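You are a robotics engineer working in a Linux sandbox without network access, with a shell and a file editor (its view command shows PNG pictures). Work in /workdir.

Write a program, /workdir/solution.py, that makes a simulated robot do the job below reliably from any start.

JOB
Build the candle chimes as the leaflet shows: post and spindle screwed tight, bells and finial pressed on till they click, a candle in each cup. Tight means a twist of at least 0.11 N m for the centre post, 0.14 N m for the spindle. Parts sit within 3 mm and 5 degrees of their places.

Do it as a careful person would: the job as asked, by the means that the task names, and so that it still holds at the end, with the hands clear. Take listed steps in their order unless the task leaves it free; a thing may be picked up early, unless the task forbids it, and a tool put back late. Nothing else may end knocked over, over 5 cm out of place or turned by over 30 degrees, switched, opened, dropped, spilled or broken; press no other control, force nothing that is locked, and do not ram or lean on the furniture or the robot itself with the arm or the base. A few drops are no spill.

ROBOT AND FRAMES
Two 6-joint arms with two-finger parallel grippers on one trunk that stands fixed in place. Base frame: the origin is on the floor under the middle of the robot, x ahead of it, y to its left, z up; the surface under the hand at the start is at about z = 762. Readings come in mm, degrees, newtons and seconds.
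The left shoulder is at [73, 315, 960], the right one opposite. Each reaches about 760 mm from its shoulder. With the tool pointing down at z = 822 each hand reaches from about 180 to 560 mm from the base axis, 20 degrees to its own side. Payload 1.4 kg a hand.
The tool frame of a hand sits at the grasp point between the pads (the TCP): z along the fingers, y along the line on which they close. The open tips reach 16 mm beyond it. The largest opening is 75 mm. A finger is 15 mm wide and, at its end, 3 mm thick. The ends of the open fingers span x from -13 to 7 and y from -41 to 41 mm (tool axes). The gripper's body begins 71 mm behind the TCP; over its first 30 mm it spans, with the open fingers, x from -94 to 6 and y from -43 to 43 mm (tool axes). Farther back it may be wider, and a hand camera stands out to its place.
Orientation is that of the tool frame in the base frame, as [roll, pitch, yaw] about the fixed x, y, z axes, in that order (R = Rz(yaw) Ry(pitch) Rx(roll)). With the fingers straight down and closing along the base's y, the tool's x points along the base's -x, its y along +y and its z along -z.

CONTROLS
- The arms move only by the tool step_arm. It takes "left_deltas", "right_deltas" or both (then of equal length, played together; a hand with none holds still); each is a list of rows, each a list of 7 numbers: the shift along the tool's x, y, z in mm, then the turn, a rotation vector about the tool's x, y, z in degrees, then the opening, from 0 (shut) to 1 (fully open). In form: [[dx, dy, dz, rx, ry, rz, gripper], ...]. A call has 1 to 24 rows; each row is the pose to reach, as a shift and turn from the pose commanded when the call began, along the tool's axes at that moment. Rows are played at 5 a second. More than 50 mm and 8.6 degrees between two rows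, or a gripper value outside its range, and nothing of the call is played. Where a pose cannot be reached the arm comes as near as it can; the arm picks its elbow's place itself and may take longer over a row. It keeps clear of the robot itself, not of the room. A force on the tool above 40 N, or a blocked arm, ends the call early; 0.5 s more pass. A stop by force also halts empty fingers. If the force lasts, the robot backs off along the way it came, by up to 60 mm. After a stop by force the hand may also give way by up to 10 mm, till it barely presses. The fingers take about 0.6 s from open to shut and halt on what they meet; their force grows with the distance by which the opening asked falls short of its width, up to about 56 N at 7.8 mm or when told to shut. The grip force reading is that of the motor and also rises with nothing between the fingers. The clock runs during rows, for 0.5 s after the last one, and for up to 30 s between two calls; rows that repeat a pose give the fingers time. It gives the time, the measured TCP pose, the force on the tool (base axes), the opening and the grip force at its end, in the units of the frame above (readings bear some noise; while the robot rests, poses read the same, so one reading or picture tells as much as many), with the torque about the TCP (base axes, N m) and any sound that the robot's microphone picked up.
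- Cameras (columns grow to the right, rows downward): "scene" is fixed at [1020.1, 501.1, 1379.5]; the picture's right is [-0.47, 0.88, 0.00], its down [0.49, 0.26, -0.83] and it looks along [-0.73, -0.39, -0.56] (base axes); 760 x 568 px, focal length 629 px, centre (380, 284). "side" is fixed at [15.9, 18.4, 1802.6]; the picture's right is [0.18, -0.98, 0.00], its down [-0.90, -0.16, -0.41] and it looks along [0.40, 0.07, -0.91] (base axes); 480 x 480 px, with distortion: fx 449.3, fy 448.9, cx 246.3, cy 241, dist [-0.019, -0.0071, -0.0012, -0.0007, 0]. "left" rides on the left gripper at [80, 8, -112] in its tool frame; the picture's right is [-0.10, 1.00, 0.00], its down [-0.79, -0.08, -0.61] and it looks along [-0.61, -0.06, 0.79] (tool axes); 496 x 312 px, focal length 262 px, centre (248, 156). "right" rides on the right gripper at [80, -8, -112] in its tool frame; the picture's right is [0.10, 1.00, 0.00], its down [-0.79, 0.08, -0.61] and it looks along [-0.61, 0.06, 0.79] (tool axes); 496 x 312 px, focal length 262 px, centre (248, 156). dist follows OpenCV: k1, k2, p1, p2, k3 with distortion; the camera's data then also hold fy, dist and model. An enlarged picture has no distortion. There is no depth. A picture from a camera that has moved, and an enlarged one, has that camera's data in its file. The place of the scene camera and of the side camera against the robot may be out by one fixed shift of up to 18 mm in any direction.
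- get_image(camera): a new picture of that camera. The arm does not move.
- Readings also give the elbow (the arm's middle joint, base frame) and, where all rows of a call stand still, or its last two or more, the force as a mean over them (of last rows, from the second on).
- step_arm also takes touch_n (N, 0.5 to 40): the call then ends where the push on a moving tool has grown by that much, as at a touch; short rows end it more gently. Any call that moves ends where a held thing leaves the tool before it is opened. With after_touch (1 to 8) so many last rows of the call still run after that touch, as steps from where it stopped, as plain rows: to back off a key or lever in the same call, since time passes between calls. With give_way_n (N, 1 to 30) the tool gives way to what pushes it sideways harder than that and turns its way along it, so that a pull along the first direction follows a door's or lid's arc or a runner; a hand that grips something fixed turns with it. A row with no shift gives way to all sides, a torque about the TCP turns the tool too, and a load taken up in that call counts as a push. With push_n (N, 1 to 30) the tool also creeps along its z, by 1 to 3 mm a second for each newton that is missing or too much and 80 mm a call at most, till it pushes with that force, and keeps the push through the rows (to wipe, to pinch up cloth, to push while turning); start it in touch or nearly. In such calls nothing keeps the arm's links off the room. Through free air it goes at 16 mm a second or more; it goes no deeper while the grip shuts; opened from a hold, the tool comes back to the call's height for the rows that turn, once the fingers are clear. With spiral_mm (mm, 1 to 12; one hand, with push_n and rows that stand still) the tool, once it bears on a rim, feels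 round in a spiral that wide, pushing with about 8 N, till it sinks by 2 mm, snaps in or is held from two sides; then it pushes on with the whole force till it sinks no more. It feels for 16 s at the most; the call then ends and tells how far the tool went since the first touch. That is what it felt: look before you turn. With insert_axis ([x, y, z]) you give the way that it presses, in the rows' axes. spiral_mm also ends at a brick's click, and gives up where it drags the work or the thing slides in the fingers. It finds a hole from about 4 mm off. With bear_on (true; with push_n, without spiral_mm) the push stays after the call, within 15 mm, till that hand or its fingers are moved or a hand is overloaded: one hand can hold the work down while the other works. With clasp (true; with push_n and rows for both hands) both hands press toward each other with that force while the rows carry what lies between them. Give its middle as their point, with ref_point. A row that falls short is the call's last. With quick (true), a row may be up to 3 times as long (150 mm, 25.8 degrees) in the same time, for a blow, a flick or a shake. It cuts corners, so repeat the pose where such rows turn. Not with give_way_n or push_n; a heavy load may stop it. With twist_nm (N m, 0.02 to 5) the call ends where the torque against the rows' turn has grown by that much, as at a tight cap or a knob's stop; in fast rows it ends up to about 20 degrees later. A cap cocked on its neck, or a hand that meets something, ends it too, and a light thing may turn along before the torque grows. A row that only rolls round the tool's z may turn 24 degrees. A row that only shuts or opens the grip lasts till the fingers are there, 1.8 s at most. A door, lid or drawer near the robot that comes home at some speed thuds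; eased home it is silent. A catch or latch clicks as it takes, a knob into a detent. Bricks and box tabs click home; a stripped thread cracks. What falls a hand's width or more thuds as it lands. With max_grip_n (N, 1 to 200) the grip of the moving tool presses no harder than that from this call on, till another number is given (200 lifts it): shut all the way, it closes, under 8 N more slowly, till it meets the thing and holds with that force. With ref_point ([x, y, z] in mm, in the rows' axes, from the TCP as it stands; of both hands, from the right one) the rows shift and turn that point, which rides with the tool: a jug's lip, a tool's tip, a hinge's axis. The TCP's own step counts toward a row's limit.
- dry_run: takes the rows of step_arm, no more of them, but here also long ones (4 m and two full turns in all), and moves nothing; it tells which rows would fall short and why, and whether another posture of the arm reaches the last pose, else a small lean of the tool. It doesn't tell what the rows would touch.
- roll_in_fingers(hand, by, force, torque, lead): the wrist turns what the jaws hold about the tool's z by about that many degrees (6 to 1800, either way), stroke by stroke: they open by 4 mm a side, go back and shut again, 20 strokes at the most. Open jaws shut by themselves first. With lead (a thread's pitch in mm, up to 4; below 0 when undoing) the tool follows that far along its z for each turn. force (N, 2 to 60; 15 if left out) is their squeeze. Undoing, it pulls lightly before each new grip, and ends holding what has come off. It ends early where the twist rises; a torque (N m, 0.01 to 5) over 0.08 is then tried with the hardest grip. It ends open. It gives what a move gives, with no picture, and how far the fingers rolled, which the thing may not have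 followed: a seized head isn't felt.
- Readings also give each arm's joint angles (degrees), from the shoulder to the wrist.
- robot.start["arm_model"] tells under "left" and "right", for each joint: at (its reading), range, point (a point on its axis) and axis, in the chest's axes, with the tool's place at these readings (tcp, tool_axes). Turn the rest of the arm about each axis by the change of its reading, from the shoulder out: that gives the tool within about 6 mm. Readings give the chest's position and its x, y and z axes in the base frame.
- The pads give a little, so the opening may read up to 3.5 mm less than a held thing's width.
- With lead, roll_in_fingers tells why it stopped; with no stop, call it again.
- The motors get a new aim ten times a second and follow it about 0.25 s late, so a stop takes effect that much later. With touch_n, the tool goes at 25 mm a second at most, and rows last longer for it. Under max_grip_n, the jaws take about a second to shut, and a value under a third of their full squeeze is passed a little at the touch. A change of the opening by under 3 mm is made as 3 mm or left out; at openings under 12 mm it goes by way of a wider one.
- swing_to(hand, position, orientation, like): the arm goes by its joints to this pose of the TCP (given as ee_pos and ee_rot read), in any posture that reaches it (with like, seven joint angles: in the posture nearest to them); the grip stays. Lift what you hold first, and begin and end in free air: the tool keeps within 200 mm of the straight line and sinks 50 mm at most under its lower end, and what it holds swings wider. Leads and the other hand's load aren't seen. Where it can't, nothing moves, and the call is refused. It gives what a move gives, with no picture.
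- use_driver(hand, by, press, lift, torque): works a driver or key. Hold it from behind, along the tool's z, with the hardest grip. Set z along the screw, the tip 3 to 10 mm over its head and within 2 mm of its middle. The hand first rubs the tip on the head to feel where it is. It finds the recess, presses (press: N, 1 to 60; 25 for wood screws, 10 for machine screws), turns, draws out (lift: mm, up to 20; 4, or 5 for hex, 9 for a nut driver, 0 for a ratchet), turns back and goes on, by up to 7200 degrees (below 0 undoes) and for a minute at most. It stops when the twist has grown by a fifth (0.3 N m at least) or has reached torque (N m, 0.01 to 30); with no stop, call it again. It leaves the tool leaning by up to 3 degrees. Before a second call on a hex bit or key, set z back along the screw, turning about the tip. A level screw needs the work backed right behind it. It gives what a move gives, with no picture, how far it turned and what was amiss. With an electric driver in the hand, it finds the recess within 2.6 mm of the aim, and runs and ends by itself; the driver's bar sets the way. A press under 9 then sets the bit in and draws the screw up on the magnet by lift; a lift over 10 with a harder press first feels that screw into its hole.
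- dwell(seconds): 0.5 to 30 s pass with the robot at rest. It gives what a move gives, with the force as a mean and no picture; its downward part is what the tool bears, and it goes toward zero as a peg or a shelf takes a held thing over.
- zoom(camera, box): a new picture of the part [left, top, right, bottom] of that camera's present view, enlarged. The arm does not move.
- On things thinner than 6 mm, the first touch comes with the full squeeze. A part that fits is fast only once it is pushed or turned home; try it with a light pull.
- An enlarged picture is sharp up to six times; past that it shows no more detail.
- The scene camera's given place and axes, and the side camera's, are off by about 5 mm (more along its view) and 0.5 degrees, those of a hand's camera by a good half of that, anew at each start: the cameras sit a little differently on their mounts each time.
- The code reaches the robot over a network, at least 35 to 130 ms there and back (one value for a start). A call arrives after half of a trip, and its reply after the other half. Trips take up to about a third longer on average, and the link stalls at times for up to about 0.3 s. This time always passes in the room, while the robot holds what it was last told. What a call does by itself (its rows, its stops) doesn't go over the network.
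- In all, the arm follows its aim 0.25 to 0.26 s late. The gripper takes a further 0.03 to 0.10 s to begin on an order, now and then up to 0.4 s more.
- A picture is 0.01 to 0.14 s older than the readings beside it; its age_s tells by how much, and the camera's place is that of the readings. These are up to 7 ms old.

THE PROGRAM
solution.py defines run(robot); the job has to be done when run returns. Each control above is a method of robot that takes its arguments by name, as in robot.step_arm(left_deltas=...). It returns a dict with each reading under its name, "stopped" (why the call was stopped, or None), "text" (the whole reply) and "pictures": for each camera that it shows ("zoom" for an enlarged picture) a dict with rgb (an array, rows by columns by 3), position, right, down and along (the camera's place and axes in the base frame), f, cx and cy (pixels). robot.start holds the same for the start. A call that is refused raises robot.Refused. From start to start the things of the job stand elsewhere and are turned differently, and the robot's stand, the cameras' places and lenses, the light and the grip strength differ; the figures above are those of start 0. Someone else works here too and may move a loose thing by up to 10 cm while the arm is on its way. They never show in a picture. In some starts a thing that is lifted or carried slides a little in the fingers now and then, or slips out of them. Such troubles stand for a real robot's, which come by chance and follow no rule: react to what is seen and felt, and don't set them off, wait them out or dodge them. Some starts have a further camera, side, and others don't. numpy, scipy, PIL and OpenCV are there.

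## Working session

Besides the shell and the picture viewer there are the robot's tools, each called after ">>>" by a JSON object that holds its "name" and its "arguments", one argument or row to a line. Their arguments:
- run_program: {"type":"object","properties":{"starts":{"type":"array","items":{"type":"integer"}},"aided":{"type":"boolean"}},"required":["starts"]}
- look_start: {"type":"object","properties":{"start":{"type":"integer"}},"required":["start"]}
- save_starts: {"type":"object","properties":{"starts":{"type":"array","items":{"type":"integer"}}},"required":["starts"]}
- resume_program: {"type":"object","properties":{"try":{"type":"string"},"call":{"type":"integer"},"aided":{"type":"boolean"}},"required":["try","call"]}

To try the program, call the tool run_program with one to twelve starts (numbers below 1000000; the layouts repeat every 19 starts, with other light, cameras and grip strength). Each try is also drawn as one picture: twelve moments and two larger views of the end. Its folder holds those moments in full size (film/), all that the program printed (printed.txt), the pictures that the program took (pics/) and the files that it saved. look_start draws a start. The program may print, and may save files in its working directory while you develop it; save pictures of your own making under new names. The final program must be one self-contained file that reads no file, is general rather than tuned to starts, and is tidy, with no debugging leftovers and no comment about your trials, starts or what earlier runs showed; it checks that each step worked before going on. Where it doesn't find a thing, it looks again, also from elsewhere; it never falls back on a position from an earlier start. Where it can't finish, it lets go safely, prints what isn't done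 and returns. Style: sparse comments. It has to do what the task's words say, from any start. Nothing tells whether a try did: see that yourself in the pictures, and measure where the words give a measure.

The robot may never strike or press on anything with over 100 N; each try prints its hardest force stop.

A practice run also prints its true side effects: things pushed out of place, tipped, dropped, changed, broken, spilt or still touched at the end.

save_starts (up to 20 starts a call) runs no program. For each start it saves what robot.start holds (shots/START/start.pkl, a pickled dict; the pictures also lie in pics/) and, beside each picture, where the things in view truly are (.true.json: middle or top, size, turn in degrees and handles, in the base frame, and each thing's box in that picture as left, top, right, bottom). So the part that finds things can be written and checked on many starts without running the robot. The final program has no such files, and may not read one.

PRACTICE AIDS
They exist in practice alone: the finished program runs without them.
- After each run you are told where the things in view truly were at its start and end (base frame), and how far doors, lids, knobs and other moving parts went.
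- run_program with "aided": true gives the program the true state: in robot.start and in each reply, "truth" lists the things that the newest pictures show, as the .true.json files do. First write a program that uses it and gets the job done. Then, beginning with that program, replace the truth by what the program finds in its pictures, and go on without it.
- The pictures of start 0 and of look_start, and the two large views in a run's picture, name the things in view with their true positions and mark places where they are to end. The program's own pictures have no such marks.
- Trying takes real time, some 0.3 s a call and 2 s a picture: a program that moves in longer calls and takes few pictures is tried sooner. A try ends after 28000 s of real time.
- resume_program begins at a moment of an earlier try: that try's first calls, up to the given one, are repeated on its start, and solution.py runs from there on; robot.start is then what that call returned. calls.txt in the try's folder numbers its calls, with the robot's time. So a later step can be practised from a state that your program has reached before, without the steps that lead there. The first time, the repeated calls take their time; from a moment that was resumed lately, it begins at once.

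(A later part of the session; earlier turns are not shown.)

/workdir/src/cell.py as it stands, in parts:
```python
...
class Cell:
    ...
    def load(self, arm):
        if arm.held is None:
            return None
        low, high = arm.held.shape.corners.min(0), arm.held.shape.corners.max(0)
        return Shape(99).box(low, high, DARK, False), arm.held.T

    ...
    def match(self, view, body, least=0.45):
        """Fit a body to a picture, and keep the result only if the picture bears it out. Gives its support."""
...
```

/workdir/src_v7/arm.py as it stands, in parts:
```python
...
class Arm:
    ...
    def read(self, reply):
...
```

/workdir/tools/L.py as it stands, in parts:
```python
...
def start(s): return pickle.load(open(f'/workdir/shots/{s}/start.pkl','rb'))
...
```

```bash
cd /workdir && sed -n 572,926p runs/040_start130/log.txt | grep -v "TRUE\|BELIEF" | cut -c1-175 | tail -150
```

```text
   @636 left: fing 81/0.0 fing 79/0.0 arm 91/1.0 post 76/0.7 spin 91/0.4 base 92/0.1 fini 87/0.5 cand 99/0.0 cand 89/0.0 bell 84/0.1 
  #637 t822 L2 5.8mm 0.7d g41 touch_=18 > 443.2 54.8 935.4 F0,2,1 M-0.03 op41.6 sq0   
  #638 t825 L3 0.0mm 0.0d g0 max_gr=25 > 443.0 54.2 933.9 F-1,2,-0 M-0.06 op20.3 sq26   
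  #639 t826 L4 16.5mm 2.4d g0 > 442.7 54.6 932.8 F-3,4,1 M-0.02 op20.3 sq26   
  #640 t832 L20 18.1mm 153.1d g0 twist_=0.18 > 444.8 57.8 932.2 F-7,0,1 M0.06 op19.9 sq23   
  #641 t833 L4 18.1mm 3.3d g0 > 445.0 56.5 934.0 F3,-1,1 M0.01 op19.9 sq23   
  #642 t834 L2 0.0mm 0.0d g41 > 444.0 57.3 931.5 F1,-0,1 M-0.01 op40.9 sq0   
  #643 t839 L20 8.7mm 152.4d g41 > 447.3 58.3 936.2 F-7,7,-2 M-0.04 op40.9 sq0   
   @644 left: fing 81/0.0 fing 80/0.0 arm 91/2.0 post 79/0.7 spin 89/0.4 base 88/0.3 fini 85/0.2 cand 99/0.0 cand 89/0.0 bell 80/0.1 
  #645 t841 L2 8.7mm 1.0d g41 touch_=18 > 443.7 55.0 934.2 F0,-1,1 M0.02 op40.9 sq0   
  #646 t842 L2 1.4mm 0.5d g41 > 441.4 54.8 932.0 F-4,4,-2 M0.00 op40.9 sq0   
  #647 t843 L2 1.4mm 0.3d g41 > 442.6 53.7 934.2 F2,-2,2 M-0.02 op40.9 sq0   
  #648 t845 L3 0.0mm 0.0d g0 max_gr=25 > 442.7 53.7 936.3 F0,1,0 M-0.01 op21.0 sq26   
  #649 t846 L4 16.4mm 2.7d g0 > 442.7 55.2 935.4 F-4,6,1 M0.03 op21.0 sq26   
  #650 t852 L20 18.3mm 152.6d g0 twist_=0.18 > 446.5 61.0 934.6 F-5,-0,3 M0.07 op21.0 sq26   
  #651 t853 L4 15.9mm 2.9d g0 > 446.4 59.7 935.7 F0,-0,1 M-0.04 op21.0 sq26   
  #652 t854 L2 0.0mm 0.0d g41 > 446.6 60.0 935.7 F1,0,-0 M0.01 op40.9 sq0   
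  #653 t859 L20 7.8mm 151.7d g41 > 443.8 56.2 936.6 F-5,5,-3 M-0.06 op40.9 sq0   
   @654 left: fing 82/0.0 fing 79/0.0 arm 91/0.5 post 77/0.5 spin 86/0.5 base 91/0.3 fini 87/0.4 cand 98/0.1 cand 90/0.1 cand 96/0.1 bell 80/0.2 
  #655 t861 L2 3.1mm 0.5d g41 > 443.5 53.3 935.9 F0,1,-1 M-0.01 op40.9 sq0   
  #656 t862 L2 1.0mm 0.3d g41 > 443.7 54.2 934.5 F2,-2,1 M0.01 op40.9 sq0   
  #657 t863 L2 1.6mm 0.3d g41 > 442.9 52.9 934.3 F0,-0,-1 M-0.01 op40.9 sq0   
  #658 t865 L3 0.0mm 0.0d g0 max_gr=25 > 442.2 53.7 933.7 F2,-1,1 M0.04 op20.6 sq26   
  #659 t866 L4 18.6mm 3.1d g0 > 442.2 53.5 932.5 F-2,0,4 M-0.02 op20.6 sq26   
  #660 t872 L20 20.1mm 152.5d g0 twist_=0.18 > 446.1 61.5 931.9 F-6,0,2 M0.07 op20.3 sq25   
  #661 t873 L4 16.7mm 3.1d g0 > 446.8 60.5 933.4 F1,1,2 M-0.04 op20.3 sq25   
  #662 t874 L2 0.0mm 0.0d g41 > 446.1 59.8 933.1 F0,-0,1 M0.00 op41.3 sq0   
  #663 t879 L20 8.7mm 151.6d g41 > 444.2 57.2 936.0 F2,-1,1 M-0.01 op41.3 sq0   
   @664 left: fing 81/0.0 fing 81/0.0 arm 91/1.0 post 78/0.4 spin 92/0.4 base 92/0.1 fini 90/0.1 cand 99/0.1 cand 89/0.1 cand 94/0.1 bell 80/0.1 
  #665 t881 L2 3.9mm 0.5d g41 > 442.9 54.5 935.1 F-1,2,0 M-0.04 op41.3 sq0   
  #666 t883 L3 0.0mm 0.0d g0 max_gr=25 > 442.8 54.8 934.9 F-2,1,0 M-0.06 op20.3 sq26   
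  #667 t885 L4 14.2mm 2.7d g0 > 443.2 56.3 933.7 F-6,6,1 M0.00 op20.3 sq26   
  #668 t891 L20 15.9mm 152.9d g0 twist_=0.18 > 446.2 59.6 933.5 F-5,1,2 M0.04 op19.9 sq22   
  #669 t892 L4 16.4mm 2.6d g0 > 446.2 59.1 934.4 F-4,0,0 M0.00 op19.9 sq22   
  #670 t893 L2 0.0mm 0.0d g41 > 445.7 58.9 933.9 F-2,1,-0 M-0.02 op40.9 sq0   
  #671 t898 L20 6.6mm 151.6d g41 > 445.0 57.6 934.9 F-4,4,-3 M-0.04 op40.9 sq0   
   @672 left: fing 81/0.0 fing 78/0.0 arm 92/0.7 post 78/0.5 spin 89/0.5 base 93/0.3 fini 89/0.2 cand 99/0.1 cand 90/0.0 cand 95/0.1 bell 78/0.4 
  #673 t900 L2 4.6mm 0.5d g41 > 443.5 53.0 935.1 F-0,1,-0 M-0.02 op40.9 sq0   
  #674 t900 L2 1.4mm 0.4d g41 > 442.9 53.8 933.6 F-0,-0,0 M-0.01 op40.9 sq0   
  #675 t902 L2 1.4mm 0.2d g41 > 443.0 54.0 932.8 F-3,3,-1 M-0.03 op40.9 sq0   
  #676 t904 L3 0.0mm 0.0d g0 max_gr=25 > 442.5 53.6 933.1 F0,1,1 M-0.01 op21.0 sq27   
  #677 t905 L4 18.9mm 3.1d g0 > 442.3 53.3 932.0 F-2,2,4 M-0.05 op21.0 sq26   
  #678 t911 L20 19.6mm 152.5d g0 twist_=0.18 > 446.4 62.1 931.4 F-6,0,2 M0.05 op21.0 sq26   
  #679 t912 L4 16.5mm 3.0d g0 > 446.5 60.8 932.6 F2,0,2 M-0.05 op21.0 sq26   
  #680 t914 L2 0.0mm 0.0d g41 > 446.6 60.9 932.4 F1,-0,0 M-0.02 op40.9 sq0   
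  #681 t918 L20 9.9mm 151.7d g41 > 443.5 57.3 935.2 F-6,5,-3 M0.04 op40.9 sq0   
   @682 left: fing 80/0.0 fing 81/0.0 arm 92/1.9 post 78/0.3 spin 84/0.6 base 90/0.2 fini 86/0.3 cand 99/0.1 cand 88/0.0 cand 96/0.1 bell 81/0.2 
  #683 t920 L2 1.6mm 0.8d g41 > 442.4 55.3 930.1 F-4,3,-2 M0.04 op40.9 sq0   
  #684 t921 L2 1.8mm 0.4d g41 > 442.9 52.5 933.3 F2,-2,1 M-0.04 op40.9 sq0   
  #685 t922 L2 1.4mm 0.2d g41 > 442.6 53.9 932.6 F3,-2,2 M0.01 op40.9 sq0   
  #686 t924 L3 0.0mm 0.0d g0 max_gr=25 > 442.7 53.2 932.2 F-2,2,-0 M0.03 op20.6 sq26   
  #687 t926 L4 19.2mm 3.1d g0 > 442.6 52.8 931.3 F2,-1,6 M-0.03 op20.6 sq25   
  #688 t932 L20 19.6mm 152.6d g0 twist_=0.18 > 445.8 59.8 930.7 F-4,0,1 M0.07 op20.3 sq25   
  #689 t933 L4 17.6mm 3.0d g0 > 445.9 58.1 931.9 F-1,1,1 M-0.03 op20.3 sq25   
  #690 t934 L2 0.0mm 0.0d g41 > 445.7 58.2 930.7 F-1,1,-1 M-0.01 op41.3 sq0   
  #691 t939 L20 7.1mm 151.6d g41 > 447.2 59.1 935.0 F4,-4,0 M0.05 op41.3 sq0   
   @692 left: fing 80/0.0 fing 79/0.0 arm 92/1.5 post 78/0.3 spin 91/0.4 base 93/0.2 fini 84/0.1 cand 98/0.1 cand 90/0.1 cand 96/0.0 bell 87/0.4 
  #693 t940 L2 4.9mm 0.4d g41 > 442.0 53.7 932.7 F-1,1,0 M-0.01 op41.3 sq0   
  #694 t942 L2 0.8mm 0.2d g41 > 442.2 54.1 932.8 F0,0,0 M0.00 op41.3 sq0   
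  #695 t943 L2 0.6mm 0.2d g41 > 442.0 53.8 932.6 F0,-1,-0 M-0.02 op41.3 sq0   
  #696 t945 L3 0.0mm 0.0d g0 max_gr=25 > 441.8 53.7 933.5 F1,1,-0 M-0.04 op20.6 sq20   
  #697 t947 L4 15.9mm 2.7d g0 > 441.5 53.2 932.5 F1,-0,3 M-0.04 op20.3 sq26   
  #698 t952 L20 19.9mm 152.4d g0 twist_=0.18 > 445.5 58.5 932.4 F-3,-0,3 M0.07 op19.9 sq23   
  #699 t954 L4 18.6mm 3.3d g0 > 444.7 56.6 933.5 F-3,1,-0 M-0.04 op19.9 sq23   
  #700 t955 L2 0.0mm 0.0d g41 > 445.1 57.7 932.6 F-3,0,-0 M-0.02 op40.9 sq0   
  #701 t959 L20 6.5mm 152.0d g41 > 447.0 58.6 934.5 F-5,5,-3 M-0.05 op40.9 sq0   
   @702 left: fing 81/0.0 fing 81/0.0 arm 90/1.9 post 76/0.3 spin 88/0.5 base 92/0.2 fini 89/0.3 cand 99/0.1 cand 87/0.0 bell 82/0.4 
  #703 t961 L3 8.0mm 0.9d g41 touch_=18 > 442.8 54.2 931.5 F2,-0,1 M0.02 op40.9 sq0   
  #704 t962 L2 1.0mm 0.3d g41 > 442.6 53.9 931.5 F-0,1,0 M0.01 op40.9 sq0   
  #705 t963 L2 1.3mm 0.3d g41 > 442.7 53.3 930.9 F-1,1,-1 M0.00 op40.9 sq0   
  #706 t966 L3 0.0mm 0.0d g0 max_gr=25 > 442.1 53.5 933.3 F0,-1,1 M-0.05 op21.0 sq21   
  #707 t967 L4 16.5mm 2.9d g0 > 441.7 53.6 932.5 F-1,1,4 M-0.02 op21.0 sq21   
  #708 t973 L20 20.5mm 152.9d g0 twist_=0.18 > 445.7 60.8 931.8 F-7,2,2 M0.10 op21.0 sq21   
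  #709 t974 L4 16.8mm 2.9d g0 > 446.0 59.7 933.0 F-0,1,1 M0.01 op21.0 sq27   
  #710 t975 L2 0.0mm 0.0d g41 > 446.0 59.9 932.9 F-1,0,0 M-0.03 op40.9 sq0   
  #711 t980 L20 8.3mm 151.7d g41 > 443.2 56.2 934.2 F-7,7,-3 M-0.05 op40.9 sq0   
   @712 left: fing 81/0.0 fing 79/0.0 arm 92/0.9 post 79/0.5 spin 85/0.6 base 88/0.3 fini 90/0.5 cand 99/0.1 cand 88/0.0 cand 96/0.1 bell 79/0.1 
  #713 t981 L2 3.7mm 0.3d g41 > 443.0 54.3 931.3 F2,-2,1 M-0.01 op40.9 sq0   
  #714 t982 L2 1.0mm 0.2d g41 > 442.6 54.0 931.3 F1,-0,0 M-0.04 op40.9 sq0   
  #715 t984 L2 1.1mm 0.3d g41 > 442.2 54.5 930.8 F1,-0,0 M-0.01 op40.9 sq0   
  #716 t986 L3 0.0mm 0.0d g0 max_gr=25 > 442.8 53.9 930.5 F2,-1,1 M-0.02 op20.6 sq26   
  #717 t987 L4 18.5mm 2.7d g0 > 442.9 54.5 929.2 F-1,1,3 M-0.06 op20.6 sq26   
  #718 t993 L20 18.4mm 152.7d g0 twist_=0.18 > 446.1 60.7 928.9 F-6,1,1 M0.00 op20.3 sq25   
  #719 t994 L4 16.8mm 3.1d g0 > 446.5 59.5 930.0 F-2,0,-1 M-0.01 op20.3 sq25   
  #720 t996 L2 0.0mm 0.0d g41 > 446.8 59.4 930.5 F-2,0,-0 M-0.03 op41.3 sq0   
  #721 t1000 L20 7.7mm 151.4d g41 > 443.0 58.1 933.8 F-4,4,-2 M-0.03 op41.3 sq0   
   @722 left: fing 81/0.0 fing 82/0.0 arm 91/0.2 post 79/0.7 spin 88/0.4 base 90/0.2 fini 93/0.1 cand 99/0.0 cand 85/0.1 cand 97/0.1 bell 82/0.1 
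  #723 t1002 L2 4.0mm 0.6d g41 > 442.1 54.8 933.7 F-1,2,-1 M0.01 op41.3 sq0   
  #724 t1003 L2 0.4mm 0.3d g41 > 441.6 54.5 931.5 F1,-0,1 M-0.05 op41.3 sq0   
  #725 t1004 L2 0.7mm 0.2d g41 > 441.4 54.5 931.5 F-0,0,-0 M-0.01 op41.3 sq0   
  #726 t1006 L3 0.0mm 0.0d g0 max_gr=25 > 442.4 53.7 932.2 F1,-2,-0 M0.00 op20.3 sq26   
  #727 t1007 L4 15.0mm 2.7d g0 > 442.1 53.6 931.3 F0,0,5 M-0.02 op20.3 sq27   
  #728 t1013 L20 19.8mm 152.5d g0 twist_=0.18 > 445.8 60.0 930.2 F-8,2,2 M0.05 op19.9 sq24   
  #729 t1014 L4 17.0mm 3.0d g0 > 446.4 59.1 932.0 F6,-3,3 M-0.08 op19.9 sq24   
  #730 t1016 L2 0.0mm 0.0d g41 > 445.8 58.4 931.6 F0,-1,1 M-0.03 op40.9 sq0   
  #731 t1020 L20 6.7mm 151.9d g41 > 445.3 58.2 932.5 F-5,6,-2 M-0.05 op40.9 sq0   
   @732 left: fing 81/0.0 fing 80/0.0 arm 90/0.3 post 81/0.9 spin 89/0.5 base 92/0.3 fini 86/0.4 cand 98/0.1 cand 88/0.0 cand 98/0.0 bell 83/0.1 
  #733 t1022 L2 4.9mm 0.6d g41 > 443.1 53.7 932.7 F-0,1,0 M-0.03 op40.9 sq0   
  #734 t1023 L2 0.3mm 0.2d g41 > 442.1 54.5 930.1 F0,0,0 M-0.04 op40.9 sq0   
  #735 t1024 L2 1.0mm 0.2d g41 > 442.4 54.5 929.4 F2,-1,1 M0.02 op40.9 sq0   
  #736 t1026 L3 0.0mm 0.0d g0 max_gr=25 > 442.9 54.5 931.3 F0,-0,0 M-0.03 op21.0 sq26   
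  #737 t1027 L4 16.7mm 2.8d g0 > 442.6 54.5 930.5 F0,0,4 M-0.03 op21.0 sq26   
  #738 t1033 L20 18.0mm 152.7d g0 twist_=0.18 > 446.0 60.5 930.0 F-6,1,2 M0.08 op21.0 sq26   
  #739 t1034 L4 16.7mm 2.9d g0 > 446.0 58.5 931.1 F1,1,2 M-0.03 op21.0 sq26   
  #740 t1036 L2 0.0mm 0.0d g41 > 445.6 59.0 930.3 F1,1,0 M0.02 op40.9 sq0   
  #741 t1040 L20 7.5mm 151.6d g41 > 444.5 56.9 931.4 F-5,4,-1 M-0.04 op40.9 sq0   
   @742 left: fing 81/0.0 fing 78/0.0 arm 92/0.5 post 79/0.6 spin 83/0.5 base 90/0.1 fini 91/0.1 cand 96/0.1 cand 88/0.0 cand 96/0.0 bell 81/0.2 
  #743 t1042 L2 3.8mm 0.4d g41 > 443.8 53.8 931.4 F1,0,-0 M0.00 op40.9 sq0   
  #744 t1043 L2 0.6mm 0.1d g41 > 442.7 54.6 930.4 F1,-0,0 M-0.01 op40.9 sq0   
  #745 t1044 L2 0.6mm 0.2d g41 > 442.7 54.6 930.4 F1,-0,-0 M-0.03 op40.9 sq0   
  #746 t1046 L3 0.0mm 0.0d g0 max_gr=25 > 442.5 54.3 930.3 F-2,2,-0 M0.05 op20.3 sq26   
  #747 t1048 L4 16.9mm 2.7d g0 > 442.5 53.9 929.5 F2,-0,5 M-0.02 op20.3 sq26   
  #748 t1049 L20 18.8mm 152.7d g0 twist_=0.18 > 442.5 55.3 929.9 F-5,6,0 M-0.07 op19.9 sq25 row 4 (left): the torque grew by the amount asked; the commanded pose is now the me
-- tighten left spindle 
  #749 t1050 L2 0.0mm 0.0d g0 max_gr=200 > 443.0 55.5 930.1 F-2,1,-0 M0.05 op19.9 sq52   
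  #750 t1052 L4 17.2mm 3.3d g0 > 442.6 55.3 929.2 F-0,1,4 M0.06 op19.9 sq53   
  #751 t1053 L4 17.9mm 3.2d g0 > 442.1 54.9 928.4 F-2,1,7 M0.07 op19.9 sq52   
  #752 t1054 L4 14.8mm 2.9d g0 > 441.6 54.5 927.4 F-0,-0,12 M0.02 op19.9 sq52   
  #753 t1056 L2 2.2mm 2.7d g0 > 441.8 55.5 927.3 F-2,0,11 M0.28 op19.9 sq53   
  #754 t1056 L2 0.6mm 1.0d g0 > 441.8 55.6 927.6 F0,-2,11 M0.17 op19.9 sq53   
  #755 t1058 L2 1.5mm 2.6d g0 > 441.7 56.1 927.5 F1,-2,12 M0.16 op19.9 sq53   
  #756 t1058 L2 1.5mm 2.5d g0 > 441.8 56.3 927.5 F-1,-1,10 M0.22 op19.9 sq53   
  #757 t1060 L2 0.6mm 1.0d g0 > 442.1 56.3 927.6 F0,-2,12 M0.24 op19.9 sq52   
  #758 t1061 L2 0.6mm 1.0d g0 > 441.8 56.4 927.5 F1,-2,11 M0.24 op19.9 sq52   
  #759 t1062 L2 0.6mm 1.0d g0 > 442.0 56.5 927.6 F0,-0,11 M0.28 op19.9 sq52   
  #760 t1063 L2 0.6mm 1.0d g0 > 441.9 56.7 927.5 F-0,-2,10 M0.32 op19.9 sq52   
  #761 t1064 L2 0.6mm 1.0d g0 > 441.3 56.1 927.1 F-2,1,11 M0.24 op19.9 sq52   
  #762 t1065 L2 0.6mm 1.0d g0 > 442.0 56.8 927.6 F-0,-1,13 M0.35 op19.9 sq52   
  #763 t1066 L2 0.6mm 1.0d g0 > 442.0 57.0 927.6 F1,-3,12 M0.35 op19.9 sq53   
  #764 t1067 L2 0.6mm 1.0d g0 > 442.0 57.0 927.6 F1,-2,12 M0.33 op19.9 sq53   
  #765 t1068 L2 0.5mm 1.0d g0 > 442.0 57.7 927.3 F-3,1,10 M0.46 op19.9 sq52   
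  #766 t1069 L4 25.2mm 5.7d g0 > 443.0 57.1 928.7 F0,-1,7 M0.10 op19.9 sq52   
 tight True 
  #767 t1070 L4 29.8mm 5.5d g0 > 443.9 57.1 929.9 F-1,1,1 M0.14 op19.9 sq52   
  #768 t1072 L2 0.0mm 0.0d g41 > 443.7 57.0 930.0 F0,1,0 M0.03 op40.9 sq0   
  #769 t1074 L11 93.7mm 0.4d g41 > 444.4 56.8 1021.3 F-1,2,0 M0.01 op40.9 sq0   
   @770 scene: base 89/0.6 
   @771 left: spin 79/3.4 arm 82/0.9 cand 83/1.0 
   @772 scene: post 73/0.0 spin 78/0.1 
 VERIFIED spindle 0.2,-0.1,0.2 tilt 0.2 yaw -144 
  #773 t1078 L8 101.5mm 48.1d g41 > 357.4 105.1 1034.4 F-0,-1,1 M0.03 op40.9 sq0   
   @774 left: base 89/2.7 
   @775 scene: base 88/0.0 
   @776 left: base 89/0.0 cand 86/0.0 cand 90/0.0 cand 27/0.6 cand 72/0.3 base 71/0.0 cand 78!3/1.0 cand 30/0.5 cand 27/0.4 base 74/0.1 cand 3/0.1 cand 57!6/1.9 cand 32/0.3 ca
 spin base True yaw 21.0 cpu2.5 
   @776 left: arm 89/0.2 
 spin arm True yaw 109.8 cpu0.1 
   @777 scene: base 89/0.0 arm 82/0.0 
 ASKEW -1.2 
CHECKPOINT 7 call 777 t1078 cpu125 
```

```bash
cd /workdir && sed -n 572,780p runs/040_start130/log.txt | grep -v "TRUE\|BELIEF" | cut -c1-190 | sed -n 42,175p
```

```text
  #489 t648 L1 1.1mm 0.2d g0 > 445.3 34.0 932.9 F1,-0,-2 M0.01 op21.3 sq26   
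  #490 t649 L1 0.5mm 0.1d g0 > 444.0 32.9 932.2 F3,-1,-2 M-0.04 op21.3 sq25   
  #491 t650 L1 1.2mm 0.1d g0 > 445.0 33.9 932.5 F1,-0,-2 M-0.01 op21.3 sq25   
  #492 t651 L1 0.6mm 0.1d g0 > 444.3 33.3 932.4 F2,-0,-4 M-0.05 op21.3 sq26   
  #493 t652 L1 0.9mm 0.1d g0 > 444.9 34.5 932.3 F-1,-0,-2 M0.00 op21.3 sq26   
 hover -0.8,0.3,5.5 tilt 0.3 yaw -2 
  #494 t653 L2 7.2mm 0.3d g0 > 445.1 32.8 931.5 F1,-0,-0 M-0.05 op21.3 sq26   
  #495 t654 L4 6.6mm 0.4d g0 > 445.8 33.6 928.2 F-1,1,1 M-0.01 op21.3 sq25   
  #496 t655 L4 4.9mm 0.3d g0 > 445.9 33.8 928.0 F-2,2,3 M0.00 op21.3 sq26   
  #497 t657 L3 2.9mm 0.6d g0 > 445.9 33.5 927.6 F-5,3,3 M0.04 op21.3 sq26   
 sunk 0.9,0.3,1.1 tilt 1.1 yaw -2 
   @498 left: fing 57/0.0 fing 50/0.0 post 77/1.6 spin 71/0.1 spin 72/0.2 
   @499 scene: post 73/0.0 spin 83/0.2 
  #500 t658 L2 9.9mm 0.8d g0 > 444.1 33.5 927.6 F2,-1,-2 M-0.07 op21.3 sq26   
   @501 left: fing 57/0.0 fing 53/0.0 post 77/1.2 spin 70/0.0 spin 71/0.2 whee 80/0.6 arm 77/0.3 cand 96/0.0 
   @502 scene: post 79/0.0 spin 83/0.3 
  #503 t660 L2 4.7mm 1.0d g0 > 444.4 34.1 927.3 F3,-2,-7 M-0.05 op21.3 sq26   
  #504 t661 L2 2.6mm 0.3d g0 > 444.8 35.0 927.6 F2,-2,-3 M-0.03 op21.3 sq26   
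  #505 t662 L2 2.8mm 0.6d g0 > 443.7 34.9 927.3 F2,-2,-3 M-0.02 op21.3 sq26   
  #506 t663 L2 2.3mm 0.5d g0 > 443.9 35.3 927.6 F3,-2,-5 M-0.01 op21.3 sq26   
  #507 t664 L2 0.9mm 0.3d g0 > 444.1 35.8 927.4 F3,-0,-3 M-0.01 op21.3 sq26   
 hover -2.2,0.7,0.7 tilt 1.5 yaw -4 
  #508 t665 L3 16.7mm 1.0d g0 > 444.2 36.0 926.0 F-2,3,3 M-0.09 op21.3 sq26   
  #509 t666 L3 2.7mm 0.3d g0 > 444.7 35.6 926.0 F-4,4,2 M-0.10 op21.3 sq25   
 sunk -1.4,1.2,-0.6 tilt 0.2 yaw -3 
   @510 left: fing 53/0.0 fing 49/0.0 post 85/1.8 spin 70/0.0 spin 70/0.2 
   @511 scene: post 28/0.0 post 81/3.0 spin 30/0.5 spin 75/7.4 
  #512 t668 L1 4.4mm 0.2d g0 > 444.5 34.7 927.1 F2,-0,-2 M-0.02 op21.3 sq26   
   @513 left: fing 54/0.0 fing 47/0.0 post 18/0.7 post 76/2.6 spin 56/1.2 spin 68/6.2 whee 67/3.4 arm 79/0.2 cand 88/0.8 
   @514 scene: post 42/0.5 post 82/2.8 spin 69!4/1.8 spin 81/3.9 
  #515 t670 L2 4.9mm 1.4d g0 > 443.7 36.8 927.0 F3,-1,-3 M-0.02 op21.3 sq26   
  #516 t671 L1 1.7mm 0.4d g0 > 443.6 38.0 927.0 F4,0,-0 M-0.07 op21.3 sq26   
  #517 t672 L1 1.5mm 0.5d g0 > 443.1 38.7 926.9 F1,-0,-2 M-0.03 op21.3 sq26   
  #518 t672 L1 1.4mm 0.3d g0 > 443.0 39.4 926.6 F0,2,-2 M-0.07 op21.3 sq26   
  #519 t673 L1 1.5mm 0.3d g0 > 442.9 40.3 926.8 F2,-1,-1 M-0.03 op21.3 sq27   
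   @520 left: fing 52/0.0 fing 49/0.0 post 70/1.7 post 74/2.7 spin 58/1.7 spin 69/4.5 whee 60/1.3 arm 69/0.8 cand 58!3/1.8 
   @521 scene: post 29/0.1 post 80/5.1 spin 38/0.4 spin 75/7.4 
  #522 t676 L2 11.0mm 3.0d g0 > 440.0 42.5 926.4 F2,-1,-3 M0.00 op21.3 sq26   
  #523 t676 L1 0.8mm 0.2d g0 > 439.6 42.9 926.5 F4,-1,-3 M-0.01 op21.3 sq26   
  #524 t677 L1 0.8mm 0.2d g0 > 439.7 43.8 926.1 F3,-2,-1 M-0.03 op21.3 sq26   
  #525 t678 L1 0.5mm 0.4d g0 > 439.5 44.0 926.0 F4,-1,-0 M-0.04 op21.3 sq26   
  #526 t679 L1 0.3mm 0.1d g0 > 439.5 44.0 926.2 F4,-1,-2 M0.03 op21.3 sq26   
   @527 left: fing 50/0.0 fing 53/0.0 post 57/1.3 post 65/3.7 spin 54/0.9 spin 69/6.6 whee 62/0.5 arm 66/0.6 cand 16/0.1 whee 61/1.2 arm 66/0.8 cand 75!3/1.7 post 29/0.4 post 59/5.3 spin 55/
   @528 scene: post 31/0.3 post 83/3.4 spin 37/0.7 spin 74/7.6 
  #529 t681 L2 6.8mm 1.7d g0 > 436.7 49.7 926.7 F3,-1,-2 M-0.08 op21.3 sq26   
  #530 t682 L1 0.6mm 0.4d g0 > 436.5 49.7 926.7 F3,0,-0 M-0.08 op21.3 sq25   
  #531 t683 L1 0.7mm 0.5d g0 > 436.5 50.2 926.5 F2,-0,-1 M-0.01 op21.3 sq26   
  #532 t684 L1 1.0mm 0.4d g0 > 436.4 50.2 926.5 F3,-0,-2 M-0.07 op21.3 sq27   
  #533 t684 L1 1.0mm 0.6d g0 > 436.0 50.4 926.6 F2,-1,-1 M0.01 op21.3 sq26   
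   @534 left: fing 56/0.0 fing 50/0.0 post 60/1.2 post 71/8.0 spin 57/1.8 spin 65/8.6 whee 62/0.4 arm 77/1.6 cand 4/0.0 whee 61/0.7 arm 68/1.7 cand 10/0.1 post 61/0.8 post 67/8.7 spin 57/1.9
   @535 scene: post 28/0.5 post 80/2.7 spin 79/0.1 
  #536 t687 L2 5.8mm 0.7d g0 > 433.4 53.0 928.3 F5,-1,-2 M-0.03 op21.3 sq26   
  #537 t688 L1 1.6mm 0.4d g0 > 433.6 55.0 928.0 F3,-0,-3 M-0.04 op21.3 sq26   
  #538 t689 L1 0.9mm 0.4d g0 > 433.9 55.7 927.9 F3,-1,-1 M0.00 op21.3 sq25   
  #539 t690 L1 1.1mm 0.3d g0 > 433.9 56.2 927.9 F3,0,-2 M-0.04 op21.3 sq26   
  #540 t690 L1 1.1mm 0.3d g0 > 433.6 56.6 927.6 F3,-0,1 M-0.03 op21.3 sq26   
   @541 left: fing 63/0.0 fing 49/0.0 post 60/1.3 post 71/4.2 spin 52/0.2 spin 70/6.2 whee 63/0.6 arm 77/0.2 cand 2/0.0 whee 63/0.6 arm 71/1.8 cand 2/0.0 post 62/0.5 post 70/4.9 spin 49/0.2 
   @542 scene: post 31/0.5 post 70/3.2 spin 84/2.2 
  #543 t693 L2 5.4mm 1.4d g0 > 433.6 61.0 927.3 F2,-0,-2 M-0.04 op21.3 sq32   
  #544 t694 L2 3.8mm 1.1d g0 > 433.8 61.3 927.5 F3,-0,-3 M0.01 op21.0 sq32   
  #545 t695 L2 2.8mm 0.6d g0 > 433.7 61.2 927.5 F0,1,-3 M-0.02 op21.0 sq32   
  #546 t696 L2 1.6mm 0.4d g0 > 433.5 61.3 927.7 F2,-0,-3 M0.00 op21.0 sq32   
  #547 t697 L2 0.5mm 0.2d g0 > 433.1 61.5 927.8 F3,-1,-4 M-0.03 op21.0 sq32   
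 hover -2.9,2.0,0.5 tilt 1.5 yaw -24 
  #548 t699 L3 16.6mm 1.0d g0 > 435.4 59.4 927.7 F-2,4,-1 M-0.05 op21.0 sq31   
  #549 t700 L3 3.4mm 0.6d g0 > 435.5 59.6 927.4 F-4,3,-0 M-0.03 op21.0 sq31   
 sunk 0.4,1.1,0.4 tilt 0.4 yaw -23 
   @550 left: fing 57/0.0 fing 44/0.0 post 84/1.3 spin 66/0.1 spin 67/0.8 
   @551 scene: post 43/0.2 post 62/2.6 spin 82/1.4 
  #558 t704 L7 13.7mm 46.9d g0 twist_=0.2 > 441.8 64.8 926.7 F-5,2,1 M0.08 op21.0 sq31   
-- release left post 
  #559 t705 L1 1.7mm 1.0d g0 > 442.1 65.1 926.6 F-3,1,0 M-0.07 op21.0 sq31   
  #560 t706 L3 0.0mm 0.0d g37 > 442.2 64.8 927.0 F-0,0,1 M-0.01 op36.8 sq0   
  #561 t709 L11 100.3mm 0.7d g37 > 442.0 64.8 1019.5 F0,-0,-0 M-0.01 op36.8 sq0   
   @562 side: post 37/0.2 post 75/4.3 spin 66/2.6 spin 80/2.4 
 VERIFIED spindle 0.0,-0.0,-0.0 tilt 0.1 yaw -107 
-- true_up arm 
 route left 3 cpu0.2 
  #563 t713 L15 89.8mm 63.2d g37 > 354.9 105.9 1036.0 F-1,1,-1 M-0.05 op36.8 sq0   
   @564 left: base 50/4.4 base 59/4.5 
   @565 scene: base 59/0.5 base 61/0.5 
   @566 left: base 60/0.1 cand 10/0.6 cand 5/0.1 cand 26/0.5 base 54/0.1 cand 1/0.1 cand 8/0.3 cand 9/0.1 cand 10/0.3 base 71/0.1 cand 57!4/1.4 cand 56/1.4 cand 79/0.4 base 56/0.3 cand 2/0.0
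 spin base True yaw 20.7 cpu2.7 
   @566 left: arm 33/0.3 arm 79!5/0.9 
 spin arm True yaw 108.0 cpu0.2 
   @567 scene: base 87/0.0 arm 82/0.1 
 ASKEW -3.0 
 OPTION cpu0: 117 left [('lean 25 toward -72', array([462.9,   8. , 921.8]))] 
-- approach left arm 
  #570 t719 L1 0.0mm 0.0d g42 > 355.5 105.5 1037.8 F-1,0,-2 M-0.03 op42.0 sq0   
 route left 3 cpu0.7 
  #571 t722 L11 160.4mm 40.3d g42 > 461.5 8.7 965.9 F1,-1,1 M0.05 op42.0 sq0   
-- check left arm 
   @572 left: fing 89/0.0 arm 95/1.5 whee 75/1.5 spin 83/1.1 cand 80/0.2 
   @573 scene: arm 70/0.1 arm 65/0.5 
   @574 scene: rack 73/0.2 whee 89/0.0 fini 79/0.0 bell 77/0.0 
  #575 t726 L5 29.4mm 0.6d g42 touch_=18 > 462.9 8.0 930.9 F1,-1,0 M0.00 op42.0 sq0   
   @576 left: fing 93/0.0 fing 83/0.0 arm 93/0.5 whee 73/0.4 spin 75/0.2 cand 91/0.2 cand 90/0.2 
  #577 t727 L2 10.7mm 0.5d g42 touch_=18 > 463.0 7.4 921.0 F2,-1,0 M0.00 op42.0 sq0   
   @578 left: fing 95/0.0 fing 90/0.0 arm 92/0.8 
  #579 t728 L2 0.9mm 0.2d g42 > 462.3 7.7 919.5 F2,-1,1 M-0.01 op42.0 sq0   
  #580 t730 L2 0.8mm 0.2d g42 > 462.6 8.1 919.4 F2,-1,1 M-0.01 op42.0 sq0   
  #581 t730 L2 0.6mm 0.1d g42 > 462.5 7.9 919.6 F1,-0,0 M0.00 op42.0 sq0   
  #582 t734 L3 0.0mm 0.0d g0 max_gr=12 > 462.7 7.5 920.1 F0,0,0 M0.03 op13.6 sq8   
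  #583 t735 L1 2.6mm 3.7d g0 > 464.5 6.3 920.9 F9,-5,2 M-0.06 op13.6 sq9   
  #584 t736 L3 0.0mm 0.0d g36 > 465.5 7.5 920.2 F0,-0,-1 M-0.02 op35.7 sq0   
  #585 t738 L6 42.9mm 0.8d g36 > 465.4 8.0 969.0 F-3,1,-1 M0.00 op35.7 sq0   
 route left 4 cpu0.3 
  #586 t741 L13 159.7mm 36.7d g36 > 354.5 103.4 1032.2 F1,-2,1 M0.02 op35.7 sq0   
   @587 left: base 91/2.9 
   @588 scene: base 88/0.0 
   @589 left: base 89/0.0 cand 89/0.1 cand 71/0.6 cand 76/0.1 base 82/0.0 cand 89/0.3 cand 69/0.6 cand 82/0.2 base 74/0.1 cand 9/0.1 cand 65!5/1.5 cand 64/0.5 cand 11/0.1 base 66/0.0 cand 11
 spin base True yaw 21.0 cpu2.5 
   @589 left: arm 84/0.3 
 spin arm True yaw 110.2 cpu0.1 
   @590 scene: base 89/0.0 arm 77/0.0 
 ASKEW -0.8 
-- screw spindle 
-- approach left spindle 
  #593 t746 L1 0.0mm 0.0d g45 > 353.6 102.4 1033.3 F1,-0,1 M0.03 op44.4 sq0   
  #594 t748 L4 100.5mm 5.0d g45 > 443.8 62.0 1027.2 F-1,1,-1 M0.04 op44.4 sq0   
-- check left spindle 
   @595 left: spin 81/0.8 arm 91/0.3 
   @596 scene: spin 81/0.0 
   @597 scene: rack 76/0.1 whee 89/0.0 fini 79/0.0 bell 75/0.0 bell 70/0.0 
  #598 t752 L11 78.6mm 1.0d g45 touch_=18 > 441.5 63.0 945.6 F2,-2,-0 M-0.01 op44.4 sq0   
   @599 left: fing 76/0.0 fing 77/0.0 spin 75/0.4 whee 72/0.9 arm 89/0.2 
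  #600 t754 L2 11.0mm 0.6d g45 touch_=18 > 440.8 62.3 935.3 F1,-1,1 M0.02 op44.4 sq0   
   @601 left: fing 75/0.0 fing 71/0.0 spin 65/1.0 spin 76/1.3 
  #602 t755 L2 1.0mm 4.3d g45 > 440.0 60.3 935.0 F-0,-1,0 M0.00 op44.4 sq0   
  #603 t756 L2 1.3mm 0.3d g45 > 440.2 60.4 935.2 F-1,-1,1 M0.03 op44.4 sq0   
  #604 t757 L2 1.1mm 0.2d g45 > 441.2 60.0 936.6 F-2,-0,-1 M0.04 op44.4 sq0   
  #605 t760 L11 8.6mm 86.0d g45 > 442.2 54.2 936.8 F-6,4,-2 M-0.04 op44.4 sq0   
   @606 left: fing 82/0.0 fing 82/0.0 arm 90/3.3 post 79/1.0 spin 85/0.1 base 92/0.3 fini 89/1.1 cand 98/0.1 cand 84/0.0 cand 96/0.2 bell 83/0.1 
```

```bash
cd /workdir && cat > /tmp/t3.py <<'E'
import glob,re,collections
rows=collections.defaultdict(list)
for f in sorted(glob.glob('/workdir/runs/0[34]*/log.txt')):
    L=open(f).read().split('\n'); part=None; z=None
    for i,l in enumerate(L):
        if l.startswith('-- enter'): part=None; ent=True
        m=re.match(r'-- take (\w+)',l)
        if m: cur=m.group(1)
        m=re.match(r'  #\d+ t\d+ .*> (\S+) (\S+) (\S+) F',l)
        if m: z=float(m.group(3))
        if l.startswith(' sunk'):
            zs=[]; retry=False
            for k in L[i+1:i+40]:
                if k.startswith(('--','TROUBLE',' sunk')): break
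                if k.startswith(' hover'): retry=True; break
                m=re.match(r'  #\d+ t\d+ .*> (\S+) (\S+) (\S+) F',k)
                if m: zs.append(round(float(m.group(3))-z,1))
            if retry: rows[cur].append((f.split('/')[3],l[6:22],zs[:5]))
for p in ('post','spindle'):
    print(p,len(rows[p]))
    for r in rows[p][-25:]: print('  ',r)
print({p:len(r) for p,r in rows.items()})
E
python3 /tmp/t3.py
python3 - <<'P'
import pickle,numpy as np
for run,ns in (('040_start130',(99,102,103,106)),('040_start134',(843,848))):
    f=open(f'/workdir/runs/{run}/calls.pkl','rb')
    while True:
        try: n,name,a,r=pickle.load(f)
        except EOFError: break
        if n in ns: print(run,n,r['right_joint angles'] if '130' in run else r['left_joint angles'])
s=pickle.load(open('/workdir/shots/0/start.pkl','rb')); print(s['arm_model']['right']['range'])
P
grep -h " route" runs/03[789]*/log.txt runs/040*/log.txt | awk '{t=substr($4,4)+0; if(t>2.5) a++; n++} END{print n,a}'; grep -c "stopped on its way" runs/03[789]*/log.txt runs/040*/log.txt | grep -v ":0"
```

```text
post 1
   ('039_start115', '2.3,0.5,7.7 tilt', [1.5, 0.9, -0.1, 1.7, 3.0])
spindle 26
   ('030_start51', '1.0,-0.3,12.7 ti', [-2.9, -7.9, -8.1, -7.2, -7.6])
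   ('030_start52', '1.4,0.1,2.6 tilt', [0.9, -1.2, 0.8, 4.7, 4.2])
   ('030_start52', '1.5,-0.5,2.9 til', [1.3, -0.4, -0.3, 2.7, 2.6])
   ('030_start54', '2.0,-0.5,3.6 til', [1.2, -0.5, -0.2, 0.9, 3.6])
   ('030_start54', '1.3,-0.5,3.4 til', [-2.9, -2.7, -2.2, -2.2, -2.1])
   ('030_start55', '1.0,0.2,2.0 tilt', [1.9, -0.2, 1.8, 2.2, 3.6])
   ('030_start55', '1.2,-0.0,2.3 til', [1.1, 0.6, 1.2, 1.2, 6.1])
   ('031_start63', '1.7,-0.6,3.1 til', [1.5, -1.6, -1.7, -1.7, -1.6])
   ('036_start73', '0.6,-0.0,2.3 til', [0.8, 2.0, 3.0, 4.4, 4.4])
   ('036_start73', '1.2,-0.4,2.2 til', [0.1, 2.6, 2.7, 3.8, 4.2])
   ('037_start101', '1.3,0.1,2.5 tilt', [0.7, -1.5, -1.4, -1.3, -1.2])
   ('037_start101', '-0.6,1.1,-0.1 ti', [-0.1, 0.6, 2.7, 3.9, 3.9])
   ('037_start104', '1.2,-0.2,2.6 til', [0.7, 1.4, 2.2, 3.1, 4.8])
   ('037_start106', '1.2,-1.1,1.9 til', [0.8, -1.0, -0.5, -0.7, 2.9])
   ('038_start108', '0.6,1.1,2.3 tilt', [0.2, 1.1, 2.9, 5.2])
   ('038_start114', '1.3,0.5,2.7 tilt', [0.6, 0.8, 1.2, 1.0, 1.3])
   ('038_start114', '1.4,-0.8,2.8 til', [1.5, 0.6, 1.9, 2.5, 2.7])
   ('038_start115', '1.1,-1.3,1.9 til', [1.1, 1.0, 1.2, 2.7, 4.7])
   ('039_start102', '1.4,0.6,2.2 tilt', [1.0, 1.2, 2.6, 4.3, 6.0])
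   ('039_start112', '1.0,0.5,1.8 tilt', [2.0, -1.2, -1.1, -0.5, -0.4])
   ('040_start123', '1.1,0.4,2.9 tilt', [0.0, -1.9, -1.8, -1.7, -1.8])
   ('040_start127', '1.2,0.2,2.3 tilt', [-0.5, -1.2, -0.8, -0.5, 7.3])
   ('040_start130', '0.9,0.3,1.1 tilt', [0.0, -0.3, 0.0, -0.3, 0.0])
   ('040_start130', '-1.4,1.2,-0.6 ti', [1.1, 1.0, 1.0, 0.9, 0.6])
   ('040_start133', '1.1,0.2,2.3 tilt', [0.8, -1.6, -1.3, -1.3, -1.1])
{'spindle': 26, 'candle': 50, 'arm': 3, 'bell': 6, 'finial': 1, 'post': 1}
040_start130 99 [40.5, 66.3, 0.0, 15.1, 86.8, 101.0, 46.3]
040_start130 102 [-7.6, 33.1, 0.0, 0.4, 88.1, 92.1, 5.8]
040_start130 103 [-39.9, 65.3, 0.0, 0.3, 90.1, 91.4, 0.5]
040_start130 106 [-39.9, 65.3, 0.0, 0.4, 90.1, 91.4, 0.5]
040_start134 843 [49.2, 50.8, 0.0, 43.2, 86.1, 87.1, -40.0]
040_start134 848 [45.9, 36.8, 0.0, 16.7, 87.4, 89.9, -36.7]
[[-148.0, 173.0], [-88.0, 118.0], [0.0, 0.0], [2.0, 175.0], [-88.0, 88.0], [2.0, 178.0], [-118.0, 118.0]]
836 30
runs/040_start130/log.txt:2
runs/040_start134/log.txt:1
```

```bash
cd /workdir && a=$(grep -n "STEP 1 " runs/040_start123/log.txt | head -1 | cut -d: -f1); b=$(grep -n "STEP 2 " runs/040_start123/log.txt | head -1 | cut -d: -f1); sed -n "${a},${b}p" runs/040_start123/log.txt | grep -v "^  #\|TRUE\|BELIEF" | cut -c1-170 | head -90
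```

```text
STEP 1 candle 1 in its cup 
-- take candle 
 route right 3 cpu2.5 
 OPTION cpu3: 92 left [('lean 22 toward 14', array([566.6, 268.3, 843. ])), ('lean 22 toward -60', array([427.4, -69.8, 847.2]))] 
-- grasp left candle 
-- approach left candle 
-- check left candle 
   @220 left: cand 95/9.5 cand 97/0.4 
   @221 scene: cand 84/0.0 
   @222 scene: base 87/0.0 whee 88/0.0 arm 90/0.0 spin 72/0.0 bell 66/0.0 bell 73/0.0 
   @224 left: fing 86/1.2 fing 96/1.0 cand 90/1.7 cand 95/0.2 
   @226 left: fing 83/0.2 fing 93/0.2 cand 82/1.0 
   @231 left: fing 46/0.1 fing 70/0.2 cand 70/3.7 cand 69/4.6 
 in hand -1.2,-3.6,2.7 tilt 1.2 yaw 0 
 route left 3 cpu0.3 
-- enter left base 
   @233 left: fing 52/0.1 fing 18/0.1 base 92/6.7 cand 71/0.2 cand 72/0.4 whee 80/0.8 arm 88/0.4 post 66/0.2 
   @234 scene: base 89/0.1 cand 74/0.6 
   @240 left: fing 50/0.1 fing 57/0.1 base 91/0.6 cand 48/0.0 cand 53/2.9 whee 83/0.5 arm 87/0.2 post 71/0.2 
   @241 scene: base 89/0.0 cand 72/0.2 
 hover -0.5,-2.0,18.8 tilt 0.0 yaw 0 
 sunk -0.4,-1.4,16.0 tilt 0.1 yaw 0 
   @250 left: fing 52/0.1 fing 45/0.1 base 89/0.3 cand 71/0.0 cand 75/5.8 
   @251 scene: base 90/0.0 cand 74/0.1 
   @253 left: fing 52/0.1 fing 65/0.1 base 90/0.3 cand 53/0.1 cand 57/4.1 whee 82/0.9 arm 89/0.1 post 67/0.2 
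   @254 scene: base 88/0.0 cand 75/0.4 
   @260 left: fing 52/0.1 fing 66/0.1 base 94/0.2 cand 87/0.0 whee 82/0.3 arm 88/0.1 post 69/0.1 
   @261 scene: base 89/0.0 cand 73/0.3 
 hover 0.3,-3.4,22.8 tilt 0.4 yaw -0 
 sunk 1.3,-4.5,21.1 tilt 0.7 yaw -0 
   @270 left: fing 51/0.1 fing 61/0.1 base 90/1.3 cand 64/0.0 cand 63/3.7 
   @271 scene: base 88/0.0 cand 71/0.8 cand 74/1.0 
   @273 left: fing 48/0.1 fing 61/0.1 base 87/0.4 cand 73/0.0 whee 83/0.2 arm 88/0.1 post 65/0.2 
   @274 scene: base 89/0.0 cand 73/0.1 
   @279 left: fing 49/0.1 fing 64/0.0 base 91/0.2 cand 76/0.0 whee 79/0.1 arm 88/0.1 post 69/0.2 
   @280 scene: base 89/0.0 cand 75/0.2 
 hover -0.2,0.1,21.0 tilt 0.2 yaw -1 
 sunk -0.1,-3.0,17.7 tilt 0.5 yaw -1 
   @285 left: fing 48/0.1 fing 55/0.0 base 91/0.4 cand 61/0.0 cand 60/7.0 
   @286 scene: base 89/0.0 cand 75/0.1 
   @288 left: fing 46/0.1 fing 55/0.1 base 88/0.8 cand 81/0.1 whee 80/1.3 arm 87/0.1 post 64/0.2 
   @289 scene: base 90/0.0 cand 67/0.5 cand 77/0.8 
   @295 left: fing 42/0.1 fing 65/0.0 base 92/0.4 cand 63/0.0 cand 65/0.7 whee 83/0.1 arm 89/0.1 post 72/0.3 
   @296 scene: base 89/0.0 cand 73/0.3 
   @302 left: fing 45/0.1 fing 64/0.0 base 92/0.1 cand 68/0.0 cand 67/0.7 whee 82/0.2 arm 89/0.1 post 70/0.2 
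   @303 scene: base 89/0.0 cand 75/0.1 
   @307 left: fing 42/0.1 fing 71/0.0 base 91/0.1 cand 89/0.0 whee 81/0.2 arm 88/0.1 post 73/0.1 
   @308 scene: base 88/0.0 cand 74/0.1 
 hover -0.0,0.4,20.2 tilt 0.3 yaw -1 
 sunk 0.3,-4.1,18.0 tilt 0.8 yaw -1 
   @312 left: fing 46/0.1 fing 59/0.0 base 91/0.8 cand 62/0.0 cand 62/1.6 
   @313 scene: base 89/0.0 cand 77/0.3 
   @315 left: fing 46/0.1 fing 71/0.0 base 87/0.5 cand 61/0.0 cand 61/4.7 whee 82/0.1 arm 90/0.1 post 69/0.2 
   @316 scene: base 89/0.0 cand 71/0.1 cand 72/0.2 
   @322 left: fing 43/0.1 fing 68/0.0 base 92/0.2 cand 81/0.1 whee 84/0.1 arm 89/0.1 post 72/0.3 
   @323 scene: base 89/0.0 cand 71/0.2 cand 73/0.7 
   @329 left: fing 45/0.1 fing 71/0.0 base 91/0.4 cand 61/0.0 cand 62/4.1 whee 83/0.3 arm 89/0.0 post 69/0.2 
   @330 scene: base 89/0.0 cand 76/0.1 
   @336 left: fing 47/0.1 fing 74/0.0 base 88/0.4 cand 61/0.0 cand 56/8.1 whee 84/0.3 arm 88/0.1 post 69/0.2 
   @337 scene: base 89/0.0 cand 74/0.2 
 hover -0.2,-3.2,22.0 tilt 0.5 yaw -2 
 sunk -0.8,-6.8,17.9 tilt 1.3 yaw -2 
   @347 left: fing 41/0.1 fing 60/0.0 base 93/1.1 cand 68/0.0 cand 72/1.1 
   @348 scene: base 89/0.0 cand 69/0.1 cand 73/0.3 
   @350 left: fing 44/0.1 fing 61/0.0 base 83/1.2 cand 69/0.0 cand 68/3.1 whee 82/1.6 arm 89/0.0 post 62/0.5 
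   @351 scene: base 89/0.0 cand 77/0.2 
   @357 left: fing 44/0.1 fing 76/0.0 base 91/0.5 cand 73/0.0 whee 85/0.3 arm 89/0.1 post 67/0.2 
   @358 scene: base 89/0.0 cand 72/0.2 cand 75/0.5 
   @364 left: fing 42/0.1 fing 72/0.0 base 93/0.1 cand 79/0.1 whee 82/0.3 arm 89/0.1 post 69/0.1 
   @365 scene: base 90/0.0 cand 74/0.1 
   @371 left: fing 46/0.1 fing 74/0.0 base 89/0.7 cand 76/0.0 whee 84/0.4 arm 87/0.0 post 68/0.1 
   @372 scene: base 90/0.0 cand 70/0.1 cand 74/0.3 
   @378 left: fing 42/0.1 fing 74/0.0 base 94/0.3 cand 80/0.1 whee 85/0.3 arm 88/0.1 post 70/0.1 
   @379 scene: base 88/0.0 cand 76/0.1 
 hover 0.4,-1.7,21.2 tilt 0.2 yaw -3 
 sunk -0.8,-6.2,18.1 tilt 1.2 yaw -3 
   @388 left: fing 43/0.1 fing 60/0.0 base 91/1.2 cand 83/0.0 
   @389 scene: base 87/0.0 cand 70/0.1 cand 74/0.4 
   @391 left: fing 40/0.1 fing 67/0.0 base 89/0.5 cand 75/0.0 whee 85/0.1 arm 90/0.1 post 69/0.1 
   @392 scene: base 88/0.0 cand 76/0.2 
   @394 left: fing 41/0.1 fing 80/0.0 base 88/0.9 cand 87/0.1 whee 80/0.6 arm 88/0.1 post 67/0.2 
   @395 scene: base 89/0.0 cand 70/0.3 cand 76/0.6 
 hover 0.1,-2.0,20.6 tilt 0.2 yaw -3 
 sunk 0.2,-4.1,17.2 tilt 0.6 yaw -3 
   @404 left: fing 42/0.1 fing 37/0.0 base 92/1.4 cand 88/0.0 
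   @405 scene: base 88/0.0 cand 72/0.2 
   @407 left: fing 44/0.1 fing 59/0.0 base 91/0.4 cand 83/0.0 whee 83/0.8 arm 90/0.1 post 66/0.3 
   @408 scene: base 90/0.0 cand 75/0.2 
   @414 left: fing 42/0.1 fing 75/0.0 base 88/0.5 cand 68/0.0 cand 67/1.1 whee 84/1.3 arm 89/0.1 post 66/0.4 
   @415 scene: base 89/0.0 cand 74/0.1 
```

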